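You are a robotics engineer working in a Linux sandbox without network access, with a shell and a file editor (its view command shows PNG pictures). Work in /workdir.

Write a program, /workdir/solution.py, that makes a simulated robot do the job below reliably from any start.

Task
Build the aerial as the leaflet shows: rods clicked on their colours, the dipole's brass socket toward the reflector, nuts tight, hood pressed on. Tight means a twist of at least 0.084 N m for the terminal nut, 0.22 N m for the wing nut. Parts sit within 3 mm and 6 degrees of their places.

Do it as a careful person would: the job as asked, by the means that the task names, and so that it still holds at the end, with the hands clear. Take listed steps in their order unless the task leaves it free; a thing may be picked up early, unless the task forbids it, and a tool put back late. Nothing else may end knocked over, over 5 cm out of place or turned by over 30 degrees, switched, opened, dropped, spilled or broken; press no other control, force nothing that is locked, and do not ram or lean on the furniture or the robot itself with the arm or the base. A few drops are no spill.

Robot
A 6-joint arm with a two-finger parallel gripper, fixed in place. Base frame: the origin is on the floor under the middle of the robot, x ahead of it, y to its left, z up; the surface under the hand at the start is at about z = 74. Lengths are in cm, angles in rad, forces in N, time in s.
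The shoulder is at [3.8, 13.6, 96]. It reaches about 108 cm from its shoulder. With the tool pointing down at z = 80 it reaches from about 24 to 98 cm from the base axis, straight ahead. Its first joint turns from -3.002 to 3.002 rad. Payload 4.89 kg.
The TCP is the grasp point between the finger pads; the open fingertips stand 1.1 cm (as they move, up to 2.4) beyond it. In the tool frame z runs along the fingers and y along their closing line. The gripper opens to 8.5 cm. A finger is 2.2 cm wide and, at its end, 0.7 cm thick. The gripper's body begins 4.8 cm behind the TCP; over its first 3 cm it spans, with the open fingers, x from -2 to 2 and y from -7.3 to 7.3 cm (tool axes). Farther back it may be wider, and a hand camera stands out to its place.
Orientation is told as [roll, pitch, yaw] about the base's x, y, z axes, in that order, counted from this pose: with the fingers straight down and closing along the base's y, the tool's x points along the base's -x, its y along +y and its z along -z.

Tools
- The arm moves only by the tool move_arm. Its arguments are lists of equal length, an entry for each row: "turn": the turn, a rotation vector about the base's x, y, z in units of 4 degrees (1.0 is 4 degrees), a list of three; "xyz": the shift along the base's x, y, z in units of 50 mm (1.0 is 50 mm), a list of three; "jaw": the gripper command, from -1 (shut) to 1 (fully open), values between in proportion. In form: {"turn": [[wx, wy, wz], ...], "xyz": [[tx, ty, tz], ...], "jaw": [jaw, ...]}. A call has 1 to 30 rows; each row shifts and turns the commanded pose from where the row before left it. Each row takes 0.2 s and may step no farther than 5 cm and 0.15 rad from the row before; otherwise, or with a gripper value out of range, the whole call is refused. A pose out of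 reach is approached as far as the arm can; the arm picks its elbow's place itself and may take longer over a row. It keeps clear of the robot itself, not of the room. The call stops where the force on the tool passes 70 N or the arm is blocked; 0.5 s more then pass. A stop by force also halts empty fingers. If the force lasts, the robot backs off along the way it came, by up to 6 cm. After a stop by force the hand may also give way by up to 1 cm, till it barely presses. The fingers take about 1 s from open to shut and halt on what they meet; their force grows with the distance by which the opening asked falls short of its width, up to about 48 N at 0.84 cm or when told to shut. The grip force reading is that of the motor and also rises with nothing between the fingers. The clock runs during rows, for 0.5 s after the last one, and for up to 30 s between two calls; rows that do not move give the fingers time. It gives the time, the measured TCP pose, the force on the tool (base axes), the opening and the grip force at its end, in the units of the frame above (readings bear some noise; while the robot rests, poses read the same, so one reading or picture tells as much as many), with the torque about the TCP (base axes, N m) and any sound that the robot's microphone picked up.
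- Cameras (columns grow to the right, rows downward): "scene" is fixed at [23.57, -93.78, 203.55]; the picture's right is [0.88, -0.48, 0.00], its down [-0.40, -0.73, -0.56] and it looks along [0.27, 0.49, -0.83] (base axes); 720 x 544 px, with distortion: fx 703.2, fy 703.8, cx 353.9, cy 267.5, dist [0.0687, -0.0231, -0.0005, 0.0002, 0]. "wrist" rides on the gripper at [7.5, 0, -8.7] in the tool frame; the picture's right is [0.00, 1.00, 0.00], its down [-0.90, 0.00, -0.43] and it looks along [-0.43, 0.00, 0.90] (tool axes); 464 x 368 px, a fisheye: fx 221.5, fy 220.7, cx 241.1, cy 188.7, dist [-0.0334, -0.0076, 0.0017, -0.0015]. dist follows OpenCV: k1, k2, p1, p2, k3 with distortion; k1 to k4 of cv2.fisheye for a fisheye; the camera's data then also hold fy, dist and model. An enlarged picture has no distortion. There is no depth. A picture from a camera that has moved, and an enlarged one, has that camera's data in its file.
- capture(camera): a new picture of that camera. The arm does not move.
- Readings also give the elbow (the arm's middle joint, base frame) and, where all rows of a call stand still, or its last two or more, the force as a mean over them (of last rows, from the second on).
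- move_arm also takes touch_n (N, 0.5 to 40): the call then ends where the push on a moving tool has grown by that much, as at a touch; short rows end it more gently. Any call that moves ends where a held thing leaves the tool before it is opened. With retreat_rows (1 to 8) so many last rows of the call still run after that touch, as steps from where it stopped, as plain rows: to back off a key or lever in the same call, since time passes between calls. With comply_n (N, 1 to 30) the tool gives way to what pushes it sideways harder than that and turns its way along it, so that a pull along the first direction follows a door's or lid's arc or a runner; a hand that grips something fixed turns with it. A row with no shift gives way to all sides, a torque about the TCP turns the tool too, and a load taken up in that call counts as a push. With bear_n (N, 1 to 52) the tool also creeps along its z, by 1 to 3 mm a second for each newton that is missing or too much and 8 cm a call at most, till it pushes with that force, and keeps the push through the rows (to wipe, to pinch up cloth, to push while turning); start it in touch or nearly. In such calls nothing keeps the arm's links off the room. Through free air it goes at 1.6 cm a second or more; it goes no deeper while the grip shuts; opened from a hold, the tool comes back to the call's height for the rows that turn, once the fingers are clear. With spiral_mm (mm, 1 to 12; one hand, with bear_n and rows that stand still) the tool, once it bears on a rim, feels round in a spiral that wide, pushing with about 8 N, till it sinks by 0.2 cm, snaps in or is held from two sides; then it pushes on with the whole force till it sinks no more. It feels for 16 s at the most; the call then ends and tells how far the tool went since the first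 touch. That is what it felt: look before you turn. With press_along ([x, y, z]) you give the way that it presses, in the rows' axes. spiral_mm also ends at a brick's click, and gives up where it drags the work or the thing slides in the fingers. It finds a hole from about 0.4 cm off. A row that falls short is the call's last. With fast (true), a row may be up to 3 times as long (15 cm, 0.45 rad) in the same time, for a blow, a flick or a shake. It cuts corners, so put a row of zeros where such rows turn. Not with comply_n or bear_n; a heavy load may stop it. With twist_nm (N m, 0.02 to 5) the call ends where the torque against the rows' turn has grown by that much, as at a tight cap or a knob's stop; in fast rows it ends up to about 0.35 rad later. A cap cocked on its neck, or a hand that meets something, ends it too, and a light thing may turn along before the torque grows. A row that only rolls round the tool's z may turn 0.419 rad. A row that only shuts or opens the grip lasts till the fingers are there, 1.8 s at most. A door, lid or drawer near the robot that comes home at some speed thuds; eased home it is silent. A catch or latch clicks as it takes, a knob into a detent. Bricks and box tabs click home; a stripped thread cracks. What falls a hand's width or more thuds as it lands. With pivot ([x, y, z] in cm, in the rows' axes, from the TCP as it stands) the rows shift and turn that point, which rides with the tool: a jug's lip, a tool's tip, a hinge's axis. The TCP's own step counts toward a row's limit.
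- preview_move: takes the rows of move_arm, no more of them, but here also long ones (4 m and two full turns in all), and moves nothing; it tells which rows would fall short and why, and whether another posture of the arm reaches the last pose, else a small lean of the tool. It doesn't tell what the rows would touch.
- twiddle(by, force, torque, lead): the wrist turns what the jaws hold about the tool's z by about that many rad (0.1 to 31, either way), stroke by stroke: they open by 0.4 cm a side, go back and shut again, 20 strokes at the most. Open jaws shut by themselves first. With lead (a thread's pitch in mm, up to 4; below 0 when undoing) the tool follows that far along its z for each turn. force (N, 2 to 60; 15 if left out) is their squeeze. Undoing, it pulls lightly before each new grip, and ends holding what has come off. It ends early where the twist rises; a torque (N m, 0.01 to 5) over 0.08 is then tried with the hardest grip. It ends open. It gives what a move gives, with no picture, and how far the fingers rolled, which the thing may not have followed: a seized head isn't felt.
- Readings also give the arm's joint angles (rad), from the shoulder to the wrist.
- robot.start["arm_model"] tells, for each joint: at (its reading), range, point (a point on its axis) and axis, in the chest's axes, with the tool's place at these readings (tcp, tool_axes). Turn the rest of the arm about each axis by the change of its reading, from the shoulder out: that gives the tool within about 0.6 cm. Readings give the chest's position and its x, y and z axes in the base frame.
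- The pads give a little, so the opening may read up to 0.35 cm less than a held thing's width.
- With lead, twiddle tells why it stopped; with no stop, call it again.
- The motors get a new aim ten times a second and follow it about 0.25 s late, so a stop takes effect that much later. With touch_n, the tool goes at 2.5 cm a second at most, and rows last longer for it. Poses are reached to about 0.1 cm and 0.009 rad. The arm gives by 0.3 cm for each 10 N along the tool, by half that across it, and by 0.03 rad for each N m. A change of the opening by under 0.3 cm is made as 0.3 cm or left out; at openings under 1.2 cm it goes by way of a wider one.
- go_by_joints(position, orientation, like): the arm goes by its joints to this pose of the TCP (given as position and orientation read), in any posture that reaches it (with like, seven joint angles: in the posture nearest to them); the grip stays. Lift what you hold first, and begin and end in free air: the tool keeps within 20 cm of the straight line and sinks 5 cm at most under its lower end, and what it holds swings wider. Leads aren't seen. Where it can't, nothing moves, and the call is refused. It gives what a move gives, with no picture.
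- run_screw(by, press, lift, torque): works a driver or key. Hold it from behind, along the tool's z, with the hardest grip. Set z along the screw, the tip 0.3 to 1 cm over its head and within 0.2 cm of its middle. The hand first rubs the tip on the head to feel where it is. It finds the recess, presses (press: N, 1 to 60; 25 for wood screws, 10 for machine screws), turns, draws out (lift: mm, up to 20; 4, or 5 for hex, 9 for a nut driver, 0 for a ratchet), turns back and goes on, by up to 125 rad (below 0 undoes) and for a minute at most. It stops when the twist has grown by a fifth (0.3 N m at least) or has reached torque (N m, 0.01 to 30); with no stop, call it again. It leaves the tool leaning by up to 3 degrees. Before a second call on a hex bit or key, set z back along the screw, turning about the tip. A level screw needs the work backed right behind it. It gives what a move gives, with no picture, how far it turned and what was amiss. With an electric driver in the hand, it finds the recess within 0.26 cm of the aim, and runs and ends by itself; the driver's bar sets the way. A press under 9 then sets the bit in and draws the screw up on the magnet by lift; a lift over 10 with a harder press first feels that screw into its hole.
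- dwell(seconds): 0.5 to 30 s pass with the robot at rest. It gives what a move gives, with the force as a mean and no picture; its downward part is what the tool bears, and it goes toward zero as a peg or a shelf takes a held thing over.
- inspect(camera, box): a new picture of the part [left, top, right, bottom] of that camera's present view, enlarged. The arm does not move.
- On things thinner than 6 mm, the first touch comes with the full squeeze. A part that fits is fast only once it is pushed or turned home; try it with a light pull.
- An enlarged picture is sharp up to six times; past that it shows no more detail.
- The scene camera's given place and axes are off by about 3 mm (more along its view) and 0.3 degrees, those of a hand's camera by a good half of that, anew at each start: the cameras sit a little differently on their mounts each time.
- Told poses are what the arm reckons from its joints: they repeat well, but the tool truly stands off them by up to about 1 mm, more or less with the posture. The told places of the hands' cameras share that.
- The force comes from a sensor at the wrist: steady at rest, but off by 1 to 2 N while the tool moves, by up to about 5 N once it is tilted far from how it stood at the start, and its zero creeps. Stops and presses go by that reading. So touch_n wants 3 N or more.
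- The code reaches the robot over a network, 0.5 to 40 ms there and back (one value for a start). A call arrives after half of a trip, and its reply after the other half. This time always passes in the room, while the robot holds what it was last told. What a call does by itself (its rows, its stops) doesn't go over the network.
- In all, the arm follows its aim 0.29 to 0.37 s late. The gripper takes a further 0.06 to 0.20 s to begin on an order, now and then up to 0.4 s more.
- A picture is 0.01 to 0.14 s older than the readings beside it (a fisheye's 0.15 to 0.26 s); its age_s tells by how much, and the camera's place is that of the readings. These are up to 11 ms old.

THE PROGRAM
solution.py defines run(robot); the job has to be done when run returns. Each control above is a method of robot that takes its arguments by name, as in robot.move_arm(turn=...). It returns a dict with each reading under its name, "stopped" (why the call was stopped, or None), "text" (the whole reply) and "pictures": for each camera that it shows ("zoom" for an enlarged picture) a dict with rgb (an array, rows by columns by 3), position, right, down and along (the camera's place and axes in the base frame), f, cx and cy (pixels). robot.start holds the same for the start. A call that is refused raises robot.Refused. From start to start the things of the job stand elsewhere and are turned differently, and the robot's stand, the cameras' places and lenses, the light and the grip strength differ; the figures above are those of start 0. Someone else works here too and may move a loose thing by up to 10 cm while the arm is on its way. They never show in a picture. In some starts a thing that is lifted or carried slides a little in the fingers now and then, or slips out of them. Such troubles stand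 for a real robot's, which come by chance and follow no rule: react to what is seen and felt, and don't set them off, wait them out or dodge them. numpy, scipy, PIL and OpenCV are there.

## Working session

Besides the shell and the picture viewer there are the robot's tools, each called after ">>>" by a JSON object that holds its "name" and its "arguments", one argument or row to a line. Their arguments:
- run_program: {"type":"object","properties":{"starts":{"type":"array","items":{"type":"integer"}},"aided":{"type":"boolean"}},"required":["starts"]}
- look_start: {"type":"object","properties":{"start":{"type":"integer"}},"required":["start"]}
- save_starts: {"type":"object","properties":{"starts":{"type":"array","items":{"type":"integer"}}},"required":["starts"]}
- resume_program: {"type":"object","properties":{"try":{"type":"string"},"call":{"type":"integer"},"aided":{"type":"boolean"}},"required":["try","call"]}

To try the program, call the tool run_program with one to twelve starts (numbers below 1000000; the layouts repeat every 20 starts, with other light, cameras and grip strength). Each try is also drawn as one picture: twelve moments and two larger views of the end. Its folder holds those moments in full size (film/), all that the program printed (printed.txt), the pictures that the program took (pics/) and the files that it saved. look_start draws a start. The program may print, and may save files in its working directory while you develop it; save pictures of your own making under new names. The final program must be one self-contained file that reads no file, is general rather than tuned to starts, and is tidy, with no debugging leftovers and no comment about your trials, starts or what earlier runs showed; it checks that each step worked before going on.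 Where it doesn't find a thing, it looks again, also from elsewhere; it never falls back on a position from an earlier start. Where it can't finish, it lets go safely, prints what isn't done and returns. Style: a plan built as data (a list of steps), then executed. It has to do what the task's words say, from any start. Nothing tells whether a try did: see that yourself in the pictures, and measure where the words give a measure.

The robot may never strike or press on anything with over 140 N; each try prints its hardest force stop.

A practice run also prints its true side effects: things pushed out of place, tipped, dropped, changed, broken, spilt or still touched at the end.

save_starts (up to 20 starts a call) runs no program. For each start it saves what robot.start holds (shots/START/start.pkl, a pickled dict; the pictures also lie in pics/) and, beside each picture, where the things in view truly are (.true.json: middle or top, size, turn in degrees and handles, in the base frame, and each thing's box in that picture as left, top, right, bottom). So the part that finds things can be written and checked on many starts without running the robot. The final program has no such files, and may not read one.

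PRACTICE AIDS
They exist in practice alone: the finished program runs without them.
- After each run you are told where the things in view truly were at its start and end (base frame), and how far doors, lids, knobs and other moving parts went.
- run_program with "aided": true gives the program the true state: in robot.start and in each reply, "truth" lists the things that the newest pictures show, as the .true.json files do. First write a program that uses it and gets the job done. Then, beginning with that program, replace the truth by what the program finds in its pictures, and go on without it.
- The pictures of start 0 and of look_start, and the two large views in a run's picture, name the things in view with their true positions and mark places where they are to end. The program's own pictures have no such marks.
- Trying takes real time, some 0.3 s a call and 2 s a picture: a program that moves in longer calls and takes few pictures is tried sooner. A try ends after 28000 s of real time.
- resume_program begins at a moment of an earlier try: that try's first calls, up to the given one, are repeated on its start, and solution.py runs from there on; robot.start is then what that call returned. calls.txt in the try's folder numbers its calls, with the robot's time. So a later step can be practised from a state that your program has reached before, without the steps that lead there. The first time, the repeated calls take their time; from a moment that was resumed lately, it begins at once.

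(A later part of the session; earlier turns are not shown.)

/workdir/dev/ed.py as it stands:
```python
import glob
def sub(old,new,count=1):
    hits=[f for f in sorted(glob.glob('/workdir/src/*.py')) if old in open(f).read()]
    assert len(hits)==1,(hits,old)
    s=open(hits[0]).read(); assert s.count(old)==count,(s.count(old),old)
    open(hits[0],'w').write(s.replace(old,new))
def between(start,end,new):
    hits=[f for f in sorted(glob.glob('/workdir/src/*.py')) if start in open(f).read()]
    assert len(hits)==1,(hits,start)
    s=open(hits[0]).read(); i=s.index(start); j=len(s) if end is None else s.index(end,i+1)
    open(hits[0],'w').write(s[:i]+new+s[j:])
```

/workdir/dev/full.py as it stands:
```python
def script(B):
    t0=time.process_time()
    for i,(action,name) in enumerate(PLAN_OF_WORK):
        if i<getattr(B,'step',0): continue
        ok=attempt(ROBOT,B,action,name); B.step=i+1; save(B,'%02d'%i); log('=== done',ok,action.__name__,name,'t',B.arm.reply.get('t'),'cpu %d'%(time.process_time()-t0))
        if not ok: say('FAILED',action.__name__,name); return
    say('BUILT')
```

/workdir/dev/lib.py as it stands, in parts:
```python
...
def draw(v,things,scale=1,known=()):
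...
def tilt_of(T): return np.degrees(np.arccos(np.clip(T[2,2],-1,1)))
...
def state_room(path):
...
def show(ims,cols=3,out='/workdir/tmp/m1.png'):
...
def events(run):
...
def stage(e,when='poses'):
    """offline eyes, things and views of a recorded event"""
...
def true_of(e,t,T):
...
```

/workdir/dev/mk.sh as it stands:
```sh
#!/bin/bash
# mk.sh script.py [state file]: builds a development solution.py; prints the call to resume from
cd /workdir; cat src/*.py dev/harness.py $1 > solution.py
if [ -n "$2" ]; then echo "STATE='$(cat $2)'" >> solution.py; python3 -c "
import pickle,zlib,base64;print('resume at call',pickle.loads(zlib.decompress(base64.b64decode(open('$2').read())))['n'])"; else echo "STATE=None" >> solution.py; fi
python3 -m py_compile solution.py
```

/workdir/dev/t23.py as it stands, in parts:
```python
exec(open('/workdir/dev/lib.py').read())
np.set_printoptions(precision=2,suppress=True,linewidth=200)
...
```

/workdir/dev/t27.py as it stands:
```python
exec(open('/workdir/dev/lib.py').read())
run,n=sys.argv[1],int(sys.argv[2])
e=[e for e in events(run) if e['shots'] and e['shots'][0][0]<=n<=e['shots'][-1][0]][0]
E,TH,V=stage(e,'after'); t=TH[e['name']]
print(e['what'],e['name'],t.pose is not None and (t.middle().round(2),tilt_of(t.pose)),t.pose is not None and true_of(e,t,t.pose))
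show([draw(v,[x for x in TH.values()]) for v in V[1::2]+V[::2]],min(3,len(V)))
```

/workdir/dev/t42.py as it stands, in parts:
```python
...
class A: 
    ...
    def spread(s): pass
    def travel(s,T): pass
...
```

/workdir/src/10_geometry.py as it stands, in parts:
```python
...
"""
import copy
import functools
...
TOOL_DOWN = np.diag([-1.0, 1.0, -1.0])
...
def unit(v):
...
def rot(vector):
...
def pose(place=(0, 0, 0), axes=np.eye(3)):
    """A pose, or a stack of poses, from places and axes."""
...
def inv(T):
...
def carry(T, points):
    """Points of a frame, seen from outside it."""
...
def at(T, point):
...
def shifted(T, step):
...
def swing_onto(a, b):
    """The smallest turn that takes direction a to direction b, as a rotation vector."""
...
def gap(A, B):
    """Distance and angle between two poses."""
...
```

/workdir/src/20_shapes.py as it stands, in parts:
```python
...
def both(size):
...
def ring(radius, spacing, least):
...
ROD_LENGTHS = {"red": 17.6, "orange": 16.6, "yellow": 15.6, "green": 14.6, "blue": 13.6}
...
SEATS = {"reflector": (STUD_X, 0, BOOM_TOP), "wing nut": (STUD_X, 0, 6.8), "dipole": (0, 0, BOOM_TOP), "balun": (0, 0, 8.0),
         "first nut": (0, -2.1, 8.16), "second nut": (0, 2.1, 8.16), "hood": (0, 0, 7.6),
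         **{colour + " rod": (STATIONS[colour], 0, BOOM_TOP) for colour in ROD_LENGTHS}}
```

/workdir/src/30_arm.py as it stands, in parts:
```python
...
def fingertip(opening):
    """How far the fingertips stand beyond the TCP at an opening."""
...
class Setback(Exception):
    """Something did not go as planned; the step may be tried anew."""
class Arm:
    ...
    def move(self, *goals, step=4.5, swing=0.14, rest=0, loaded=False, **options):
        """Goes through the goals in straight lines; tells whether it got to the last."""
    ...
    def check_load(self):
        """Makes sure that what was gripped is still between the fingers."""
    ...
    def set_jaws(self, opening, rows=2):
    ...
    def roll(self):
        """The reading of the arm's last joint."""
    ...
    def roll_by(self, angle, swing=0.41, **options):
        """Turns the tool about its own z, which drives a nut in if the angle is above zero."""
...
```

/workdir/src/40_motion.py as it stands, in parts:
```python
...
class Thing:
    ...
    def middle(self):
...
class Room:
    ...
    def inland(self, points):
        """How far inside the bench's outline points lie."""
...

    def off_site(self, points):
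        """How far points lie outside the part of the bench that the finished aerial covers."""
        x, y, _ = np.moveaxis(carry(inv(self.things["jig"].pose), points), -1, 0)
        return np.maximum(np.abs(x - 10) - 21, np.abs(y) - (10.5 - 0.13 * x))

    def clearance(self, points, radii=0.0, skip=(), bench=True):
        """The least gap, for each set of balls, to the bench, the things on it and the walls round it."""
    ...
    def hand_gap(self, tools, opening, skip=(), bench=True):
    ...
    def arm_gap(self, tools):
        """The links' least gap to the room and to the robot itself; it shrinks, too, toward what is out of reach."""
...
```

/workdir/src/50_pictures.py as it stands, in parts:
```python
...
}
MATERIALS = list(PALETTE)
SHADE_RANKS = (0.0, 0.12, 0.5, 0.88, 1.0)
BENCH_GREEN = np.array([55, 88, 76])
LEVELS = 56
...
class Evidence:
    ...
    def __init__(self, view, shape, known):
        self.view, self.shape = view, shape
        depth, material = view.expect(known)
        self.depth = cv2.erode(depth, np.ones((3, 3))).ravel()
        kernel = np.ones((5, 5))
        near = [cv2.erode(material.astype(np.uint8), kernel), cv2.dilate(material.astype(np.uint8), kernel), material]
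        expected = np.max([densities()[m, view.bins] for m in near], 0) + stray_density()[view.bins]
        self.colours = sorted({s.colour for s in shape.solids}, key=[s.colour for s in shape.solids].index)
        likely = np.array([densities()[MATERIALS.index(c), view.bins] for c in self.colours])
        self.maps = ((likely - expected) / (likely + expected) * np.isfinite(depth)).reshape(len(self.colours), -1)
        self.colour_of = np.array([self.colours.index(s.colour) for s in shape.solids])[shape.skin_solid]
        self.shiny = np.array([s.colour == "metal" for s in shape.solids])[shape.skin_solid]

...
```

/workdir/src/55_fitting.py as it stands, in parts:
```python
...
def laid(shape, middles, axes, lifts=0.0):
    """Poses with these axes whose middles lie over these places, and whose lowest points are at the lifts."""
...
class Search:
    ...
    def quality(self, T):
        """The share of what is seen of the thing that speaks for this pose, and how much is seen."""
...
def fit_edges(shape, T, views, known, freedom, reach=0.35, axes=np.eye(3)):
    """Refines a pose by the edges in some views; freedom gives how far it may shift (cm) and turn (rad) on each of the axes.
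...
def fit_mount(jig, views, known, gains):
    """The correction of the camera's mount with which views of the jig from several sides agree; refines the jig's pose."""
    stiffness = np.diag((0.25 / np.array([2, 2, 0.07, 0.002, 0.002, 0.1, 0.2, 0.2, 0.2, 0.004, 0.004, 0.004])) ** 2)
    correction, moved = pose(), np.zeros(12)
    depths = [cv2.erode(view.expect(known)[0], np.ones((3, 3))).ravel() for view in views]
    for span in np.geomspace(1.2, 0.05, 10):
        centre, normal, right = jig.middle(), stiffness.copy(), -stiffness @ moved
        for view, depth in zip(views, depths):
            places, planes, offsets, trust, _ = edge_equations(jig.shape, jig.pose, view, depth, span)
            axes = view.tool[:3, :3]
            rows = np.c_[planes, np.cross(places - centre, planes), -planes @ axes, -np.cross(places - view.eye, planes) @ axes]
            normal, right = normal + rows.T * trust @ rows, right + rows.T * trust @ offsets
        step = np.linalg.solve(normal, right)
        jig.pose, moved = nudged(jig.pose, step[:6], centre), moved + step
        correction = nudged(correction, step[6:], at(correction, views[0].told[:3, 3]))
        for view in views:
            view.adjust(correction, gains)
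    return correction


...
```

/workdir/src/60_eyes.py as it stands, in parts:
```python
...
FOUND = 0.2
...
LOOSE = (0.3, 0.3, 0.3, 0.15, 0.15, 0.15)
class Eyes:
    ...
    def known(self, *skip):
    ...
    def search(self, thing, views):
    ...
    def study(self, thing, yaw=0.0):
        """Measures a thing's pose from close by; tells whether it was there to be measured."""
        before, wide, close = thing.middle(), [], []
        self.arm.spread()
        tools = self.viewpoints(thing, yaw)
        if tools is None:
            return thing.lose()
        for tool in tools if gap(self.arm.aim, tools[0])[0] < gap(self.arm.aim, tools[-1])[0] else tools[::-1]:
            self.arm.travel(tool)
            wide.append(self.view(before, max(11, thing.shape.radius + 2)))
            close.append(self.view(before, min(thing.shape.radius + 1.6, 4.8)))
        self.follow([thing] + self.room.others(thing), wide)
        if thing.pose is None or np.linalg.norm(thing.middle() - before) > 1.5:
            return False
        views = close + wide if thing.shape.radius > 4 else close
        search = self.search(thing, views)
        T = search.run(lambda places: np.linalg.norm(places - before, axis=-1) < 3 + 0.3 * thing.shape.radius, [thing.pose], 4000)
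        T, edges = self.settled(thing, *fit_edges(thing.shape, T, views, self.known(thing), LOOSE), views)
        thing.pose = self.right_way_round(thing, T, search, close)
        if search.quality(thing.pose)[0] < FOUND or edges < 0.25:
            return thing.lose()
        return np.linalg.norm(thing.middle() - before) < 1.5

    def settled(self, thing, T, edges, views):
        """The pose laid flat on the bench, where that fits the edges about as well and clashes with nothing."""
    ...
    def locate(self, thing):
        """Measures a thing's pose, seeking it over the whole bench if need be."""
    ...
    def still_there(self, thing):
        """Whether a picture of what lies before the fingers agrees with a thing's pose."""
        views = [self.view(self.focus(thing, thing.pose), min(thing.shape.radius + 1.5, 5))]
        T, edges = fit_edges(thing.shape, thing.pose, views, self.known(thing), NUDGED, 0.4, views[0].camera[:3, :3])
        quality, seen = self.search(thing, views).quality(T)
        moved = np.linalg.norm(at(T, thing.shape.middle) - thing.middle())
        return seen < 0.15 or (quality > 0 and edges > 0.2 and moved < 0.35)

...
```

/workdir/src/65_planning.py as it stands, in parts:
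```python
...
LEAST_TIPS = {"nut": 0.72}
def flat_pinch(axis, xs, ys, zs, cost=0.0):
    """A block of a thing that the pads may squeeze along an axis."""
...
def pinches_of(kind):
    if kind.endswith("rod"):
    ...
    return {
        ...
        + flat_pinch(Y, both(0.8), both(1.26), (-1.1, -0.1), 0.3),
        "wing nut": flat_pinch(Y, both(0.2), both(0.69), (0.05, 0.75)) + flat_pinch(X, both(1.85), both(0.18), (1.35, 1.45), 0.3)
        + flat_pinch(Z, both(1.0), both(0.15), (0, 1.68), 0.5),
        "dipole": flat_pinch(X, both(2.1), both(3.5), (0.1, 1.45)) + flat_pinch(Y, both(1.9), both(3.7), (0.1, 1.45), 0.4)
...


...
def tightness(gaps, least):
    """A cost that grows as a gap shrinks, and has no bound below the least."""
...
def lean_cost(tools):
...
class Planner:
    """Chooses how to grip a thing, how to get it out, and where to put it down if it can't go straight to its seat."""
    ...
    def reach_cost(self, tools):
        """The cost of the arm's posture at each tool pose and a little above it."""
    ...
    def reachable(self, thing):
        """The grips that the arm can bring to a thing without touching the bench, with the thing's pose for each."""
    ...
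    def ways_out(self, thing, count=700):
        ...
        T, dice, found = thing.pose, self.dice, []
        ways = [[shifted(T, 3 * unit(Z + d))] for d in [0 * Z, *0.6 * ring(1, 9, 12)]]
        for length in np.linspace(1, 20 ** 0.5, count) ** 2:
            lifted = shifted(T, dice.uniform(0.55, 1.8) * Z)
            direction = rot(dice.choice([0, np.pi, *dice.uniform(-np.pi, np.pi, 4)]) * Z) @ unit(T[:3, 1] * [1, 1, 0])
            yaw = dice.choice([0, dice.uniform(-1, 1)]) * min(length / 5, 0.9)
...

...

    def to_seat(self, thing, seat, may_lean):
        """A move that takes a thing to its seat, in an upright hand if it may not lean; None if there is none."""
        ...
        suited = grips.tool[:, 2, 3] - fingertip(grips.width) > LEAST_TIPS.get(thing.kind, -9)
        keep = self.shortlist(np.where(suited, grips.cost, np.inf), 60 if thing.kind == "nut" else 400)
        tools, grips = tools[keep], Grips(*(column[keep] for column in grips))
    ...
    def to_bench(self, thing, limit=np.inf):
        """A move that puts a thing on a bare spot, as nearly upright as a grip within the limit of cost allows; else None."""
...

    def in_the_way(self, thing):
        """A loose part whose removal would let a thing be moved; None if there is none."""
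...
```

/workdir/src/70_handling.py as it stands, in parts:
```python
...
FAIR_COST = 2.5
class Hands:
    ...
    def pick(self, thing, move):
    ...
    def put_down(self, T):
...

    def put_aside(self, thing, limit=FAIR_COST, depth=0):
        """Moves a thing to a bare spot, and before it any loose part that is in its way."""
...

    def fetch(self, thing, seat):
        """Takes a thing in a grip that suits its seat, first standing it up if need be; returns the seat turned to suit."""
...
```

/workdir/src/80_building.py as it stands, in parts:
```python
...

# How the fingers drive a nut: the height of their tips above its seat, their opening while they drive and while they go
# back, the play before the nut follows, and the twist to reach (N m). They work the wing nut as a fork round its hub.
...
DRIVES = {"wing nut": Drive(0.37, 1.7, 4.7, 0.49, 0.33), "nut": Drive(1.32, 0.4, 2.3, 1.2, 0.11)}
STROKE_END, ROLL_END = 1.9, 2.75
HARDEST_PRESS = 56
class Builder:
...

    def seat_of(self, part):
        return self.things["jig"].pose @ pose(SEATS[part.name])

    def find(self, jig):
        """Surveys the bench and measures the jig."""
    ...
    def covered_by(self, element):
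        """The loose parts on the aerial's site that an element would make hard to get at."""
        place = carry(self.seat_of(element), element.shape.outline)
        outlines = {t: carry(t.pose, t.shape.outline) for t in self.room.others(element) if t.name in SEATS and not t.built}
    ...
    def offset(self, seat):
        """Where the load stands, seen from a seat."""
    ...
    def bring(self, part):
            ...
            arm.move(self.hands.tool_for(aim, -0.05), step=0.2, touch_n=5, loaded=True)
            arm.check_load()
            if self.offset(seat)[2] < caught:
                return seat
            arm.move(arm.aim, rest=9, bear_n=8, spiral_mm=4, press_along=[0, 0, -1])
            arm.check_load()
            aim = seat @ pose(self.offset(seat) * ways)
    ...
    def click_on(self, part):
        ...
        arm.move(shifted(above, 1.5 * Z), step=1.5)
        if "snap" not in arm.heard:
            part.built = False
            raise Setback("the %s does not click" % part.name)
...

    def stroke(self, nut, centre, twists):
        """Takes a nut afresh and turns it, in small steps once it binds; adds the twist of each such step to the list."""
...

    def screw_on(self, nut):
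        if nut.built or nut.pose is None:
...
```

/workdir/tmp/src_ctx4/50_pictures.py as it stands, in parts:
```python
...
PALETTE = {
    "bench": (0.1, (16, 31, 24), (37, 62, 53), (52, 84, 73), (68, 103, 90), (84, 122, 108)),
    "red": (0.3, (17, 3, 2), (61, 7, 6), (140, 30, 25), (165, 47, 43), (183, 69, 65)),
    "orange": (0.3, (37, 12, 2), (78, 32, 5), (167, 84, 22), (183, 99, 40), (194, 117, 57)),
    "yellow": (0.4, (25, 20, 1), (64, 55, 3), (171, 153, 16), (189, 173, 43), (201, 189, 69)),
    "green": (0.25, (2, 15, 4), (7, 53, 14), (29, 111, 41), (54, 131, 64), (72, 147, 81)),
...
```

```bash
cd /workdir && python3 - <<'E'
import sys; sys.path.insert(0,'/workdir/dev')
from ed import *
# calibration: the jig stands level on the bench
sub('[2, 2, 0.07, 0.002, 0.002, 0.1,','[2, 2, 0.015, 0.0005, 0.0005, 0.1,')
sub('''    correction, moved = pose(), np.zeros(12)
''','''    correction, moved = pose(), np.zeros(12)
    jig.pose = laid(jig.shape, jig.middle(), rot(swing_onto(jig.pose[:3, 2], Z)) @ jig.pose[:3, :3])
''')
# wing nut: no pinch along its axis
sub(''' + flat_pinch(X, both(1.85), both(0.18), (1.35, 1.45), 0.3)
        + flat_pinch(Z, both(1.0), both(0.15), (0, 1.68), 0.5),''',''' + flat_pinch(X, both(1.85), both(0.18), (1.35, 1.45), 0.3),''')
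# seats known to the room
sub('''    def seat_of(self, part):
        return self.things["jig"].pose @ pose(SEATS[part.name])

''','')
sub('''    def off_site(self, points):''','''    def seat_of(self, part):
        return self.things["jig"].pose @ pose(SEATS[part.name])

    def off_site(self, points):''')
import glob
s=open('src/80_building.py').read().replace('self.seat_of(','self.room.seat_of('); open('src/80_building.py','w').write(s)
sub('''        ways = [[shifted(T, 3 * unit(Z + d))] for d in [0 * Z, *0.6 * ring(1, 9, 12)]]
''','''        ways = [[shifted(T, 3 * unit(Z + d))] for d in [0 * Z, *0.6 * ring(1, 9, 12)]]
        if gap(T, self.room.seat_of(thing))[0] < 1:
            return ways[:1]
''')
# grips for the seat
between('    def to_seat(self, thing, seat, may_lean):','        keep = self.shortlist','''    def to_seat(self, thing, seat, lenient):
        """A move that takes a thing to its seat, in an upright hand near its middle unless lenient; None if there is none."""
        tools, grips = self.reachable(thing)
        offsets, turned_on = np.hypot(*grips.tool[:, :2, 3].T), thing.kind.endswith("nut")
        plain = (grips.tool[:, 2, 2] < -0.9999) & (offsets < 3.0)
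        costs = np.where(plain, 0, 1.5 + lean_cost(grips.tool) if lenient and not turned_on else np.inf)
        grips = grips._replace(cost=grips.cost + costs + offsets * (4 if turned_on else 0.15))
        suited = grips.tool[:, 2, 3] - fingertip(grips.width) > LEAST_TIPS.get(thing.kind, -9)
''')
sub('''            arm.check_load()
            aim = seat @ pose(self.offset(seat) * ways)
''','''            arm.check_load()
            if self.offset(seat)[2] < -0.5:
                break
            aim = seat @ pose(self.offset(seat) * ways)
''')
sub('''        if "snap" not in arm.heard:
            part.built = False''','''        if arm.heard.rfind("snap") <= arm.heard.rfind("pop"):
            part.built = False''')
between('# How the fingers drive a nut:','STROKE_END, ROLL_END','''# How the fingers drive a nut: the height of their tips above its seat at the first stroke and at the last, their opening while
# they drive and while they go back, the play before the nut follows, the fewest strokes and the twist to reach (N m).
# They work the wing nut as a fork round its hub.
Drive = namedtuple("Drive", "first_tips tips shut loose play strokes twist")
DRIVES = {"wing nut": Drive(0.5, 0.37, 1.7, 4.7, 0.49, 1, 0.33), "nut": Drive(1.7, 1.36, 0.4, 2.3, 1.2, 8, 0.11)}
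''')
between('    def stroke(self, nut, centre, twists):','    def screw_on','''    def stroke(self, nut, centre, binds):
        """Takes a nut afresh and turns it, in small steps once it binds; returns the twists of these steps, sorted."""
        arm, drive, twists = self.arm, DRIVES[nut.kind], [0.0] * 3
        arm.move(pose(centre, arm.aim[:3, :3]))
        square = arm.roll() - np.arctan2(*(inv(nut.pose) @ arm.aim)[:2, 1])
        arm.roll_by((square + ROLL_END) % np.pi - ROLL_END - arm.roll(), rest=2)
        zero = arm.torque[2]
        arm.set_jaws(drive.shut)
        binds = (binds or not arm.roll_by(STROKE_END - arm.roll(), twist_nm=0.7 * drive.twist, loaded=True)
                 or arm.torque[2] - zero > 0.6 * drive.twist)
        while binds and arm.roll() < ROLL_END and twists[-3] < drive.twist:
            arm.move(pose(centre, arm.aim[:3, :3] @ rot(0.1 * Z)), rest=1, loaded=True)
            bisect.insort(twists, arm.torque[2] - zero)
        nut.pose = pose(nut.pose[:3, 3], rot(drive.play * Z) @ arm.aim[:3, :3] @ TOOL_DOWN)
        arm.set_jaws(drive.loose)
        return twists

    def tighten(self, nut):
        """Drives a nut down its thread till three readings of one stroke show it tight."""
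        arm, drive, twists = self.arm, DRIVES[nut.kind], [0.0]
        axis = np.r_[arm.tool[:2, 3], nut.pose[2, 3] + fingertip(drive.shut)]
        arm.set_jaws(drive.loose)
        arm.move(arm.aim, rest=1)
        for count in range(1, 21):
            tips = np.interp(count, (1, 8), (drive.first_tips, drive.tips))
            twists = self.stroke(nut, axis + tips * Z, twists[-1] > 0.6 * drive.twist)
            if count >= drive.strokes and twists[-3] >= drive.twist:
                break
        arm.move(shifted(arm.aim, 3.5 * Z), step=1.2)
        if twists[-3] < drive.twist:
            raise Setback("the %s does not come tight" % nut.name)

''')
sub('import copy','import bisect\nimport copy')
E
sed -i "s/^trace(Builder,'stroke'.*/trace(Builder,'stroke',lambda s,n,c,b:lambda r:log('  stroke',n.name,f2(s.arm.tool[:3,3]-c),f2(s.arm.force,1),len(r)-3,f2(r[-6:])))/" dev/harness.py; sed -n 1,25p src/10_geometry.py; grep -n "SEATS" -A3 src/20_shapes.py; timeout 200 python3 dev/t23.py runs/039_start70/state_09.txt:hood "runs/039_start68/state_02.txt:wing nut"; cat tmp/t42.out
```

```text
"""Builds the aerial of the leaflet from parts that lie scattered on the bench.

Lengths are in cm, angles in rad, forces in N. A pose is a 4 x 4 matrix in the robot's base frame.
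"""
import bisect
import copy
import functools
import itertools
from collections import namedtuple

import cv2
import numpy as np
from scipy.ndimage import gaussian_filter, maximum_filter1d
from scipy.spatial import ConvexHull
from scipy.spatial.distance import cdist
from scipy.spatial.transform import Rotation

# ---------------------------------------------------------------- geometry

X, Y, Z = np.eye(3)
TOOL_DOWN = np.diag([-1.0, 1.0, -1.0])
BENCH_Z = 74.0


def unit(v):
223:SEATS = {"reflector": (STUD_X, 0, BOOM_TOP), "wing nut": (STUD_X, 0, 6.8), "dipole": (0, 0, BOOM_TOP), "balun": (0, 0, 8.0),
224-         "first nut": (0, -2.1, 8.16), "second nut": (0, 2.1, 8.16), "hood": (0, 0, 7.6),
225-         **{colour + " rod": (STATIONS[colour], 0, BOOM_TOP) for colour in ROD_LENGTHS}}
runs/039_start70/state_09.txt:hood 37196 32677 roomy 13158 of 16339 own gap -0.2986598202593229
ways [[[-0.0, 1.0, -0.0, 56.3], [-1.0, -0.0, -0.0, -0.1], [-0.0, 0.0, 1.0, 84.6], [0.0, 0.0, 0.0, 1.0]]]
  c0.26 w4.2 lean 0 [-0.    0.29  3.57] in True out False
  c0.26 w4.2 lean 0 [ 0.   -0.29  3.57] in True out False
  c0.27 w4.2 lean 0 [-0.    0.    3.37] in True out False
  c0.28 w4.2 lean 5 [ 0.   -0.14  3.46] in True out False
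  c0.28 w4.2 lean 5 [-0.    0.16  3.49] in True out False
  c0.28 w4.2 lean 9 [-0.    0.3   3.54] in True out False
  c0.28 w4.2 lean 4 [-0.    0.44  3.44] in True out False
  c0.28 w4.2 lean 10 [ 0.   -0.3   3.54] in True out False
move True
runs/039_start68/state_02.txt:wing nut 4350 3098 roomy 0 of 3098 own gap 0.28205042691648163
ways [[[0.6, 0.0, 0.8, 60.2], [0.8, -0.0, -0.6, -61.5], [-0.0, 1.0, -0.0, 77.7], [0.0, 0.0, 0.0, 1.0]], [[0.6, 0.0, 0.8, 61.7], [0.8, -0.0, -0.6, -61.1], [-0.0, 1.0, -0.0, 77.2], [0.0, 0.0, 0.0, 1.0]], [[0.6, 0.0, 0.8, 61.3], [0.8, -0.0, -0.6, -60.4], [-0.0, 1.0, -0.0, 77.2], [0.0, 0.0, 0.0, 1.0]], [[0.6, 0.0, 0.8, 60.6], [0.8, -0.0, -0.6, -60.0], [-0.0, 1.0, -0.0, 77.2], [0.0, 0.0, 0.0, 1.0]], [[0.6, 0.0, 0.8, 59.8], [0.8, -0.0, -0.6, -60.0], [-0.0, 1.0, -0.0, 77.2], [0.0, 0.0, 0.0, 1.0]], [[0.6, 0.0, 0.8, 59.1], [0.8, -0.0, -0.6, -60.4], [-0.0, 1.0, -0.0, 77.2], [0.0, 0.0, 0.0, 1.0]], [[0.6, 0.0, 0.8, 58.7], [0.8, -0.0, -0.6, -61.1], [-0.0, 1.0, -0.0, 77.2], [0.0, 0.0, 0.0, 1.0]], [[0.6, 0.0, 0.8, 58.7], [0.8, -0.0, -0.6, -61.9], [-0.0, 1.0, -0.0, 77.2], [0.0, 0.0, 0.0, 1.0]], [[0.6, 0.0, 0.8, 59.1], [0.8, -0.0, -0.6, -62.6], [-0.0, 1.0, -0.0, 77.2], [0.0, 0.0, 0.0, 1.0]], [[0.6, 0.0, 0.8, 59.8], [0.8, -0.0, -0.6, -63.0], [-0.0, 1.0, -0.0, 77.2], [0.0, 0.0, 0.0, 1.0]], [[0.6, 0.0, 0.8, 60.6], [0.8, -0.0, -0.6, -63.0], [-0.0, 1.0, -0.0, 77.2], [0.0, 0.0, 0.0, 1.0]], [[0.6, 0.0, 0.8, 61.3], [0.8, -0.0, -0.6, -62.6], [-0.0, 1.0, -0.0, 77.2], [0.0, 0.0, 0.0, 1.0]], [[0.6, 0.0, 0.8, 61.7], [0.8, -0.0, -0.6, -61.9], [-0.0, 1.0, -0.0, 77.2], [0.0, 0.0, 0.0, 1.0]], [[0.7, 0.0, 0.7, 59.3], [0.7, -0.0, -0.7, -61.3], [-0.0, 1.0, -0.0, 75.5], [0.0, 0.0, 0.0, 1.0]]]
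move False
62 n 25 shown 0
63 n 11 shown 0
66 495 second nut None new lost old [ 0.17  0.02 -0.07]   0 90
66 n 25 shown 1
69 n 43 shown 0
61 n 5 shown 0
64 n 27 shown 0
65 n 29 shown 0
67 n 25 shown 0
68 348 wing nut   None new lost old lost 120
68 834 wing nut   None new lost old lost 120
68 894 wing nut   None new lost old lost 120
68 n 24 shown 3
70 n 23 shown 0
```

```bash
cd /workdir && timeout 100 python3 dev/t27.py runs/039_start68 180; sed -n '/^def wing_nut\|^SHAPES/,/^}/p' src/20_shapes.py | head -50
```

```text
study wing nut (array([ 60.83, -62.03,  74.67]), np.float64(90.00830391209311)) {'name': 'wing nut', 'centre': [61.0, -62.0, 74.7], 'size': [3.7, 1.4, 1.7], 'yaw': 50.0, 'tilt': 90, 'foot_top_z': [74.0, 75.4]}
SHAPES = {
    "bench": Shape([box("bench", *map(both, BENCH_HALF - 1.2), (-0.02, 0))], spacing=3.0),
    "jig": jig_shape(),
    "long batten": batten_shape(20.5),
    "short batten": batten_shape(11.0),
    "board": Shape([box("wood", both(13.5), both(2.8), (0, 0.8), 0.05)], spacing=1.0),
    "leaflet": Shape([box("paper", both(21.0), both(0.15), (0, 29.7), frame=pose((0, -9.6, 0), rot(-0.47 * X))),
                      box("paper", both(21.0), (-9.6, 9.6), (0, 0.2))], spacing=3.0),
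    "reflector": Shape([box("metal", both(0.9), both(12.0), (0, 0.8), 0.06)] + saddle("metal", 1.8),
                       [rim((0, 0, 0.8), 0.38)], spacing=0.7),
    "wing nut": Shape([tube("metal", (0, 0, 0), (0, 0, 0.8), 0.69)]
                      + [box("metal", both(0.57), both(0.18), both(0.6), 0.06, pose((s * 1.13, 0, 0.96), rot(s * 0.22 * Y)))
                         for s in both(1)], [rim((0, 0, 0.8), 0.31)], spacing=0.25),
    "dipole": dipole_shape(),
    "balun": Shape([box("circuit", both(1.2), both(2.9), (0, 0.16)), box("core", both(0.9), both(0.65), (0.16, 1.3), 0.25)],
                   [rim((0, y, 0.16), 0.28) for y in both(2.1)], spacing=0.4),
    "nut": Shape([tube("brass", (0, 0, 0), (0, 0, 1.7), 0.645)], [rim((0, 0, 1.7), 0.21)], spacing=0.25),
    "hood": Shape([box("grey", both(2.1), both(3.7), (0, 2.9), 0.03)], spacing=0.7),
    **{colour + " rod": rod_shape(colour, length) for colour, length in ROD_LENGTHS.items()},
}
```

View /workdir/tmp/m1.png

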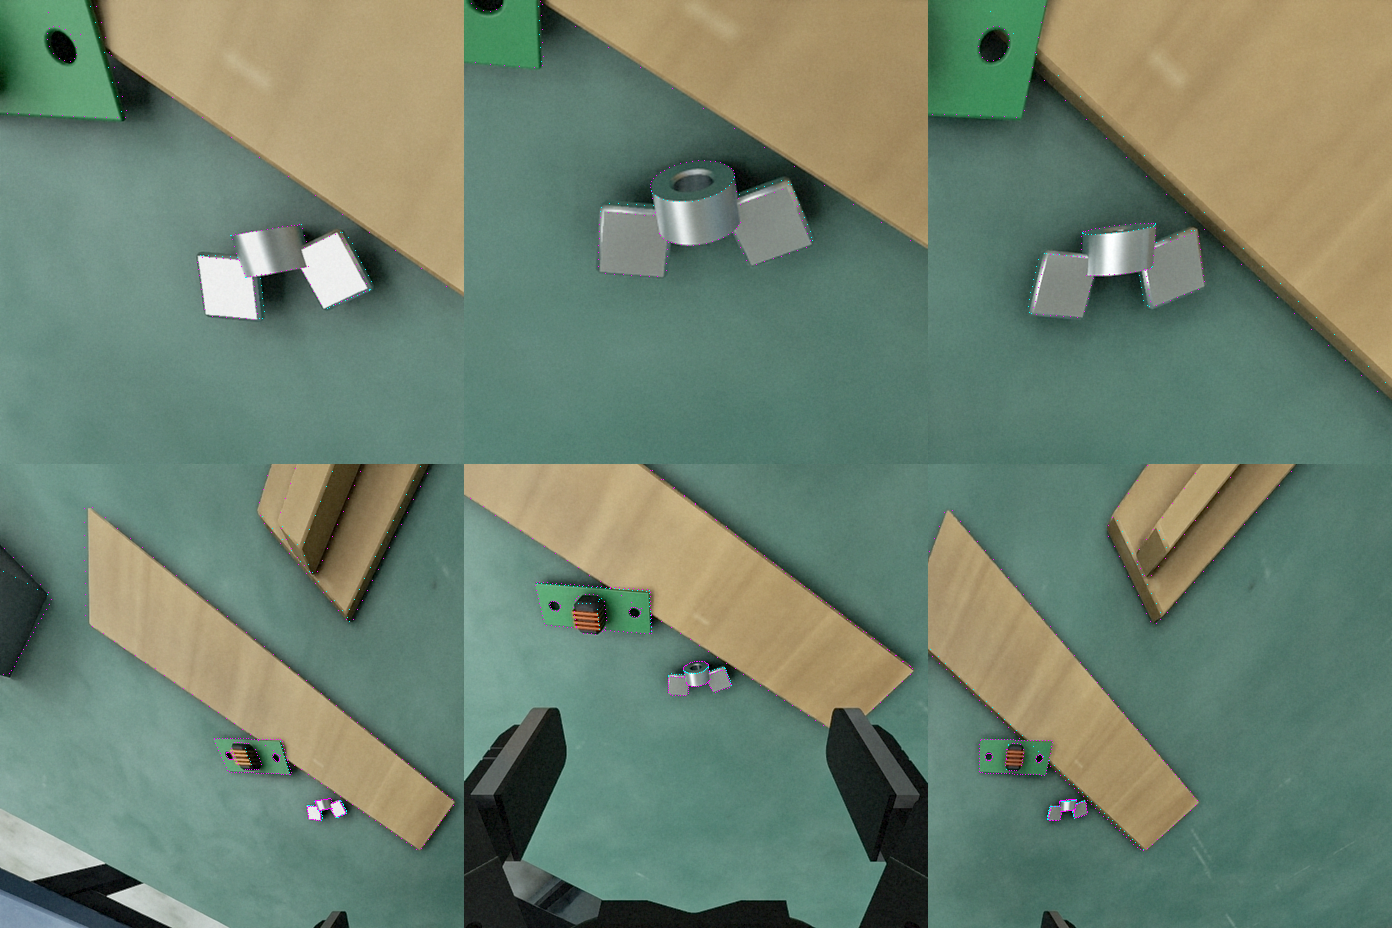

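```bash
cd /workdir && cat > dev/t43.py <<'E'
exec(open('/workdir/dev/lib.py').read())
ims=[]
for a in sys.argv[1:]:
    run,n=a.split(':'); e=[e for e in events('runs/'+run) if e['n']==int(n)][0]
    E,TH,V=stage(e,'poses'); t=TH[e['name']]; wide,close=V[::2],V[1::2]; before=t.middle(); tr=true_of(e,t,t.pose); print(a,t.name,before.round(2),tr and tr['centre'],'wide q',np.round(E.search(t,wide).quality(t.pose),2))
    views=close+wide if t.shape.radius>4 else close; S=E.search(t,views)
    T=S.run(lambda p:np.linalg.norm(p-before,axis=-1)<3+.3*t.shape.radius,[t.pose],4000); print('  search',at(T,t.shape.middle).round(2),round(tilt_of(T)),np.round(S.quality(T),2))
    T,ed=fit_edges(t.shape,T,views,E.known(t),LOOSE); print('  edges',at(T,t.shape.middle).round(2),round(tilt_of(T)),np.round(S.quality(T),2),ed)
    T,ed=E.settled(t,T,ed,views); print('  settled',at(T,t.shape.middle).round(2),round(tilt_of(T)),np.round(S.quality(T),2),ed); t.pose=T
    ims+=[draw(v,[t]) for v in close]
show(ims,3)
E
timeout 200 python3 dev/t43.py 037_start66:495 039_start68:348 039_start68:834
```

```text
037_start66:495 second nut [ 37.88 -37.02  74.63] [37.9, -37.1, 74.6] wide q [0.14 2.77]
  search [ 38.07 -37.09  74.62] 90 [0.21 2.75]
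  edges [ 38.07 -37.08  74.53] 90 [0.15 2.75] 0.6142223615726805
  settled [ 38.07 -37.08  74.53] 90 [0.15 2.75] 0.6142223615726805
039_start68:348 wing nut [ 62.   -62.41  74.7 ] [62.2, -62.6, 74.6] wide q [0.35 2.04]
  search [ 61.97 -62.58  74.59] 120 [0.25 2.28]
  edges [ 62.03 -62.61  74.55] 120 [0.17 2.33] 0.5359562891479991
  settled [ 62.02 -62.61  74.57] 120 [0.17 2.32] 0.5218994874112877
039_start68:834 wing nut [ 61.97 -62.36  74.68] [62.2, -62.6, 74.6] wide q [0.24 2.18]
  search [ 61.92 -62.36  74.59] 121 [0.23 2.22]
  edges [ 62.05 -62.58  74.52] 121 [0.15 2.32] 0.46193602444855525
  settled [ 62.03 -62.58  74.57] 120 [0.14 2.32] 0.5100123426470985
```

View /workdir/tmp/m1.png

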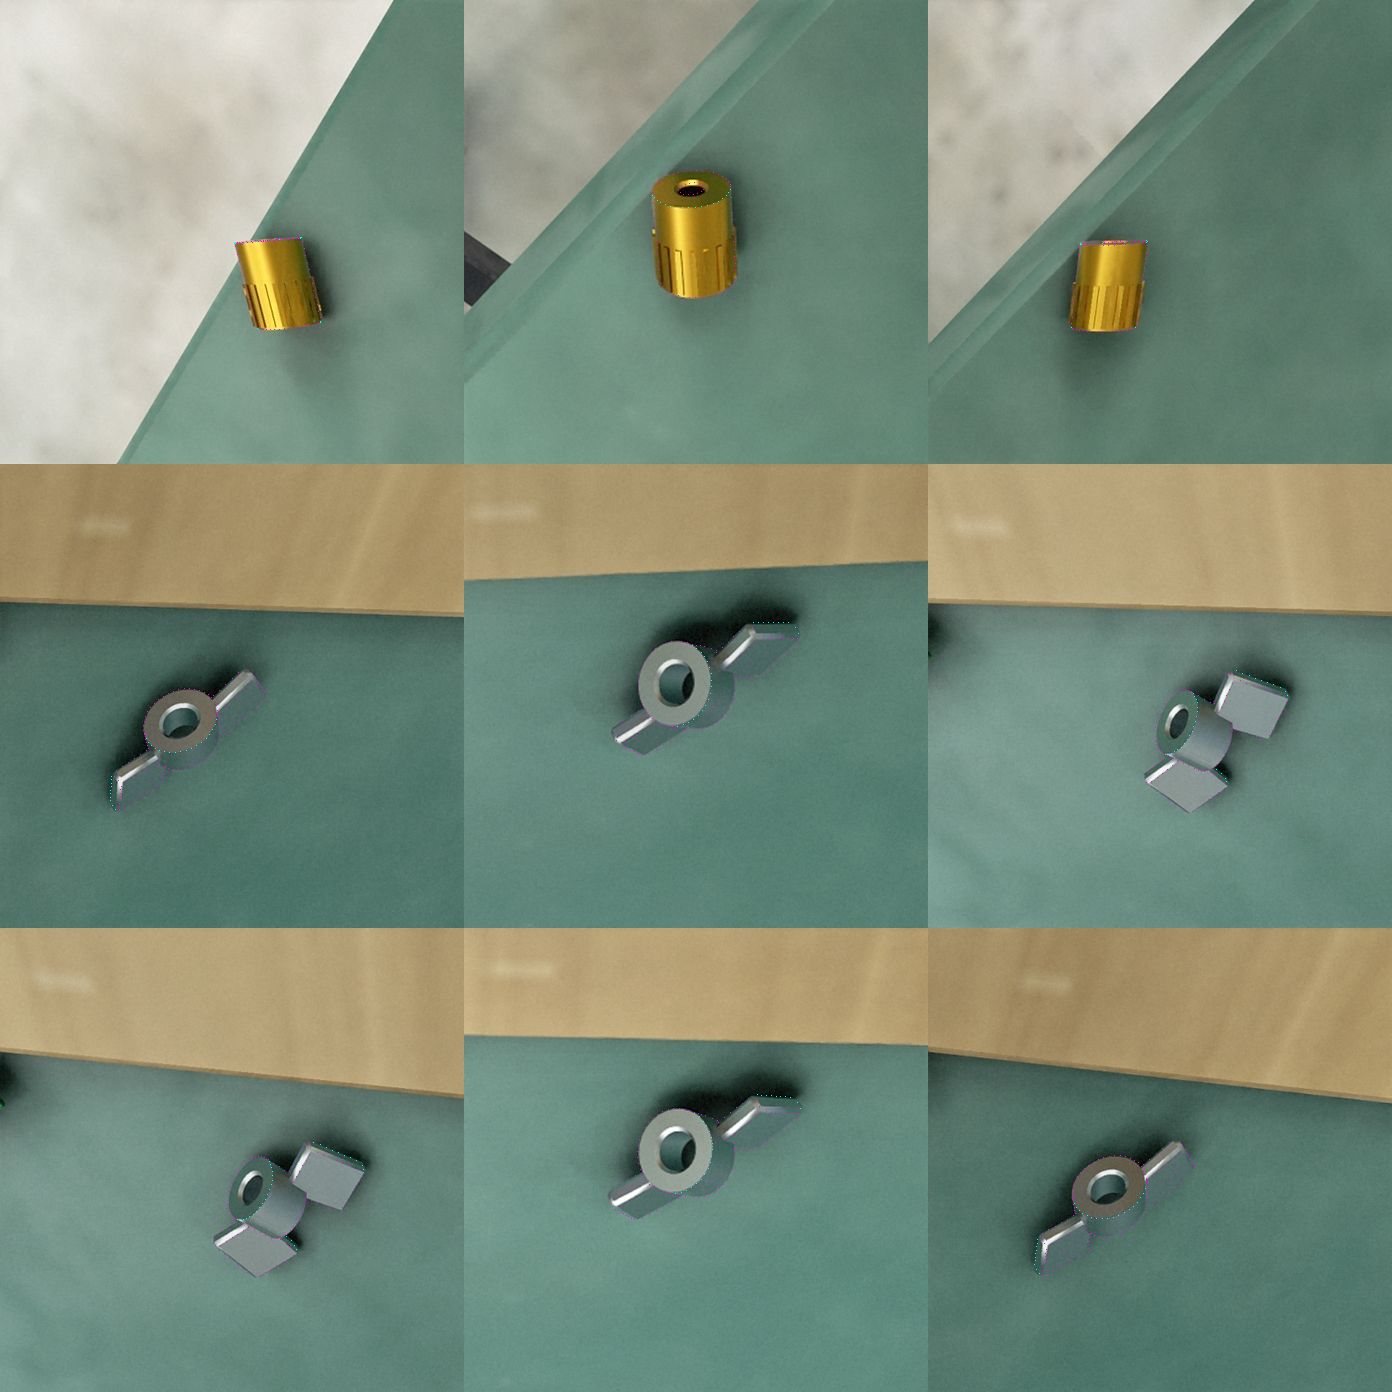

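```bash
cd /workdir && python3 - <<'E'
import sys; sys.path.insert(0,'/workdir/dev')
from ed import *
sub('''        self.maps = ((likely - expected) / (likely + expected) * np.isfinite(depth)).reshape(len(self.colours), -1)
''','''        telling = np.isfinite(depth) | np.isin(self.colours, VIVID)[:, None, None]
        self.maps = ((likely - expected) / (likely + expected) * telling).reshape(len(self.colours), -1)
''')
sub('''MATERIALS = list(PALETTE)
''','''MATERIALS = list(PALETTE)
VIVID = ["brass", "circuit", *ROD_LENGTHS]  # these can be told from the floor and the walls, too
''')
sub("if search.quality(thing.pose)[0] < FOUND or edges < 0.25:","if search.quality(thing.pose)[0] + edges < 0.55 or edges < 0.25:")
sub("(quality > 0 and edges > 0.2 and moved < 0.35)","(quality + edges > 0.2 and edges > 0.2 and moved < 0.35)")
sub('''    def in_the_way(self, thing):''','''    def to_open(self, thing):
        """Tool poses between which the shut fingers, set on top of a thing, drag it into the open; None if there are none."""
        room, skip = self.room, (thing,)
        skin = carry(thing.pose, thing.shape.skin[:, :3])
        top = skin[skin[:, 2] > skin[:, 2].max() - 0.05].mean(0)
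        starts = pose(top + fingertip(0) * Z, rot(spread(np.pi, np.pi / 6)[:, None] * Z) @ TOOL_DOWN)
        steps, outline = ring(3, 9, 24) * [1, 1, 0], carry(thing.pose, thing.shape.outline)
        gaps = room.clearance(outline + np.linspace(0, steps, 7)[..., None, :], 0.0, skip, bench=False)
        gains = np.where((gaps.min(0) > gaps[0] - 0.1) & (room.inland(top + steps) > 5), gaps[-1] - gaps[0], 0)
        for step in steps[np.argsort(-gains)[:np.sum(gains > 0.5)]]:
            paths = shifted(starts, np.linspace(0 * step, step, 4)[:, None])
            costs = self.reach_cost(starts) + tightness(room.hand_gap(paths, 0, skip).min(0), 0.15) + tightness(room.arm_gap(starts), 1.2)
            if np.isfinite(costs.min()):
                return paths[[0, -1], costs.argmin()]
        return None

    def in_the_way(self, thing):''')
between('    def put_aside(self, thing','    def fetch','''    def drag(self, thing):
        """Draws a thing out of a spot where the fingers can't get round it."""
        arm, way = self.arm, self.planner.to_open(thing)
        if way is None:
            raise Setback("there is no way to grip the %s" % thing.name)
        step = (way[1] - way[0])[:3, 3]
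        arm.set_jaws(0)
        arm.travel(shifted(way[0], 1.5 * Z))
        arm.move(shifted(way[0], -0.4 * Z), step=0.15, touch_n=4, loaded=True)
        arm.move(shifted(arm.aim, step), step=0.4, touch_n=15, loaded=True)
        arm.move(shifted(arm.aim, 3 * Z), step=1.2)
        thing.pose = shifted(thing.pose, step)

    def put_aside(self, thing, limit=FAIR_COST, depth=0):
        """Moves a thing to a bare spot; if it is hemmed in, a loose part that is in its way instead, or else drags it out."""
        move = self.planner.to_bench(thing, limit)
        if move is not None:
            self.pick(thing, move)
            return self.put_down(move.target)
        hindrance = self.planner.in_the_way(thing) if depth < 2 else None
        if hindrance is None:
            return self.drag(thing)
        self.eyes.locate(hindrance)
        return self.put_aside(hindrance, limit, depth + 1)

''')
E
grep -n "def ring" -A6 src/*.py; grep -n "def pose" -A10 src/10*.py; timeout 200 python3 - <<'E'
exec(open('/workdir/dev/lib.py').read())
room=state_room('runs/039_start68/state_02.txt'); t=room.things['wing nut']; P=Planner(room); t0=time.time()
print(P.to_bench(t,2.5),time.time()-t0,P.in_the_way(t),time.time()-t0); print(P.to_open(t).round(2),t.middle())
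E
timeout 200 python3 dev/t43.py 037_start66:495; dev/mk.sh dev/full.py runs/039_start68/state_02.txt
```

```text
src/20_shapes.py:28:def ring(radius, spacing, least):
src/20_shapes.py-29-    n = max(least, int(np.ceil(2 * np.pi * radius / spacing)))
src/20_shapes.py-30-    angles = (np.arange(n) + 0.5) * 2 * np.pi / n
src/20_shapes.py-31-    return np.c_[np.cos(angles), np.sin(angles), np.zeros(n)]
src/20_shapes.py-32-
src/20_shapes.py-33-
src/20_shapes.py-34-def rim(centre, radius):
38:def pose(place=(0, 0, 0), axes=np.eye(3)):
39-    """A pose, or a stack of poses, from places and axes."""
40-    place, axes = np.asarray(place, float), np.asarray(axes, float)
41-    T = np.zeros(np.broadcast_shapes(place.shape[:-1], axes.shape[:-2]) + (4, 4))
42-    T[..., :3, :3], T[..., :3, 3], T[..., 3, 3] = axes, place, 1.0
43-    return T
44-
45-
46-def inv(T):
47-    back = np.swapaxes(T[..., :3, :3], -1, -2)
48-    return pose(-(back @ T[..., :3, 3:])[..., 0], back)
None 0.7914576530456543 None 1.0976526737213135
[[[ -0.97  -0.26   0.    60.48]
  [ -0.26   0.97   0.   -61.73]
  [  0.     0.    -1.    77.74]
  [  0.     0.     0.     1.  ]]

 [[ -0.97  -0.26   0.    60.61]
  [ -0.26   0.97   0.   -62.72]
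  [  0.     0.    -1.    77.74]
  [  0.     0.     0.     1.  ]]] [ 60.81430219 -62.00965226  74.66277599]
037_start66:495 second nut [ 37.88 -37.02  74.63] [37.9, -37.1, 74.6] wide q [0.65 2.77]
  search [ 38.09 -37.09  74.62] 90 [0.88 2.82]
  edges [ 38.07 -37.08  74.52] 89 [0.86 2.82] 0.699996189444549
  settled [ 38.07 -37.08  74.52] 89 [0.86 2.82] 0.699996189444549
resume at call 178
```

```bash
cd /workdir && python3 - <<'E'
import sys; sys.path.insert(0,'/workdir/dev')
from ed import *
sub("ring(3, 9, 24) * [1, 1, 0],","3 * ring(1, 9, 24),")
E
dev/mk.sh dev/full.py runs/039_start68/state_02.txt
```

```text
resume at call 178
```

>>> {"name": "resume_program", "arguments": {
  "try": "039_start68",
  "call": 178,
  "aided": true
}}

```text
start 68: the program ran to its end; ended at 1457 s after 1095 calls; force stops 0; side effects: none; picture: runs/040_start68/film.png
truly, at the start (base frame, cm): reflector bar middle [69.6, -50.8, 75.0], turned 57.0 degrees; balun board middle [54.3, -62.5, 75.1], turned 130.0 degrees; wing nut middle [61.0, -62.0, 74.7], turned 50.0 degrees; folded dipole middle [45.1, -18.7, 76.1], turned 145.0 degrees; terminal nut middle [35.9, -43.4, 74.6], turned -121.0 degrees; terminal nut middle [37.5, -48.7, 74.6], turned 175.0 degrees; weather hood middle [37.2, -65.7, 75.4], turned -15.0 degrees; director rod middle [68.6, -4.2, 75.0], turned 21.0 degrees; director rod middle [50.3, 35.0, 75.0], turned 121.0 degrees; director rod middle [58.5, 20.9, 75.0], turned 48.0 degrees; director rod middle [47.0, 2.2, 75.0], turned 91.0 degrees; director rod middle [42.4, 21.7, 75.0], turned -131.0 degrees; leaflet middle [88.1, -11.3, 87.3], turned -90.0 degrees
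truly, at the end (base frame, cm): reflector bar middle [56.3, 2.8, 79.8], turned 90.0 degrees; balun board middle [54.3, -62.5, 75.1], turned 130.0 degrees; wing nut middle [60.8, -62.4, 74.7], turned 51.0 degrees; folded dipole middle [45.1, -18.7, 76.1], turned 145.0 degrees; terminal nut middle [35.9, -43.4, 74.6], turned -121.0 degrees; terminal nut middle [37.5, -48.7, 74.6], turned 175.0 degrees; weather hood middle [37.2, -65.7, 75.4], turned -15.0 degrees; director rod middle [71.5, 15.0, 75.0], turned -75.0 degrees; director rod middle [58.5, 20.9, 75.0], turned 48.0 degrees; director rod middle [62.6, 36.0, 75.5], turned -46.0 degrees; director rod middle [42.4, 21.7, 75.0], turned -131.0 degrees; narrow board middle [56.3, -57.9, 74.4], turned -83.0 degrees; short batten middle [52.8, -45.0, 75.2], turned -90.0 degrees
 307 SETBACK the wing nut won't stand up op [0.0, 0.0, 0.0, 0.0]
screw_on, wing nut: the wing nut won't stand up
 445 SETBACK the wing nut won't stand up op [0.0, 0.0, 0.0, 0.0]
screw_on, wing nut: the wing nut won't stand up
 583 SETBACK the wing nut won't stand up op [0.0, 0.0, 0.0, 0.0]
screw_on, wing nut: the wing nut won't stand up
 721 SETBACK the wing nut won't stand up op [0.0, 0.0, 0.0, 0.0]
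screw_on, wing nut: the wing nut won't stand up
 859 SETBACK the wing nut won't stand up op [0.0, 0.0, 0.0, 0.0]
screw_on, wing nut: the wing nut won't stand up
 997 SETBACK the wing nut won't stand up op [0.0, 0.0, 0.0, 0.0]
screw_on, wing nut: the wing nut won't stand up
1135 SETBACK the wing nut won't stand up op [0.0, 0.0, 0.0, 0.0]
screw_on, wing nut: the wing nut won't stand up
1273 SETBACK the wing nut won't stand up op [0.0, 0.0, 0.0, 0.0]
screw_on, wing nut: the wing nut won't stand up
1273 FAILED screw_on wing nut
```

```bash
cd /workdir; head -24 runs/040_start68/log.txt | cut -c1-220
```

```text
 187 study wing nut True [60.8 -62.0 74.7] tilt 90 lift -0.00 ERR [-0.17 -0.00 -0.04] tilt 90/90
 190     move_arm {'touch_n': 4} 13 p [60.56 -61.75 77.73] F [-0.1 -0.4 0.6] M [0.03 -0.01 0.03] op 0.0 stopped in row 13: touch 
 191     move_arm {'touch_n': 15} 8 p [60.93 -64.67 77.72] F [-0.4 0.3 -0.3] M [-0.07 -0.06 0.01] op 0.0  
 201 study wing nut False [60.6 -62.1 74.7] tilt 90 lift 0.00 ERR [-0.19 0.11 -0.01] tilt 90/90
 210 study wing nut True [60.7 -62.2 74.6] tilt 89 lift -0.10 ERR [-0.11 0.02 -0.11] tilt 90/90
 213     move_arm {'touch_n': 4} 13 p [60.67 -61.79 77.69] F [0.0 -0.3 0.7] M [0.01 -0.04 0.03] op 0.0 stopped in row 13: touch 
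 214     move_arm {'touch_n': 15} 8 p [61.79 -64.60 77.64] F [-0.3 0.2 -0.2] M [-0.05 -0.04 0.00] op 0.0  
 224 study wing nut False [60.6 -62.1 74.7] tilt 87 lift 0.00 ERR [-0.20 0.06 0.01] tilt 87/90
 233 study wing nut True [60.7 -62.2 74.6] tilt 90 lift -0.07 ERR [-0.12 0.02 -0.07] tilt 90/90
 236     move_arm {'touch_n': 4} 13 p [60.51 -61.87 77.67] F [0.1 -0.2 0.6] M [0.02 0.00 0.01] op 0.0 stopped in row 13: touch 
 237     move_arm {'touch_n': 15} 8 p [61.61 -64.71 77.63] F [-0.1 0.1 -0.4] M [-0.03 -0.03 0.02] op 0.0  
 247 study wing nut False [60.6 -62.1 74.7] tilt 90 lift 0.00 ERR [-0.21 0.05 -0.01] tilt 91/90
 256 study wing nut True [60.7 -62.2 74.6] tilt 90 lift -0.09 ERR [-0.12 0.02 -0.09] tilt 91/90
 259     move_arm {'touch_n': 4} 13 p [60.46 -61.92 77.69] F [-0.2 -0.1 0.8] M [0.01 -0.05 0.03] op 0.0 stopped in row 13: touch 
 260     move_arm {'touch_n': 15} 8 p [61.61 -64.74 77.64] F [-0.1 0.3 -0.7] M [-0.04 -0.01 0.02] op 0.0  
 270 study wing nut False [60.6 -62.2 74.7] tilt 90 lift 0.00 ERR [-0.18 0.04 -0.03] tilt 90/90
 279 study wing nut True [60.7 -62.2 74.6] tilt 90 lift -0.06 ERR [-0.13 0.00 -0.07] tilt 90/90
 282     move_arm {'touch_n': 4} 13 p [60.44 -61.88 77.67] F [-0.1 -0.3 0.1] M [0.04 -0.05 0.02] op 0.0 stopped in row 13: touch 
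 283     move_arm {'touch_n': 15} 8 p [61.54 -64.71 77.68] F [-0.2 0.4 -0.4] M [-0.06 -0.03 0.02] op 0.0  
 293 study wing nut False [60.6 -62.1 74.7] tilt 89 lift 0.00 ERR [-0.18 0.10 -0.00] tilt 89/90
 302 study wing nut True [60.7 -62.2 74.6] tilt 89 lift -0.09 ERR [-0.11 -0.00 -0.10] tilt 90/90
 305     move_arm {'touch_n': 4} 13 p [60.42 -61.91 77.68] F [-0.1 0.0 0.3] M [-0.02 -0.02 0.03] op 0.0 stopped in row 13: touch 
 306     move_arm {'touch_n': 15} 8 p [61.59 -64.75 77.65] F [-0.6 0.2 -0.9] M [-0.05 -0.10 0.02] op 0.0  
 307 SETBACK the wing nut won't stand up op [0.0, 0.0, 0.0, 0.0]
```

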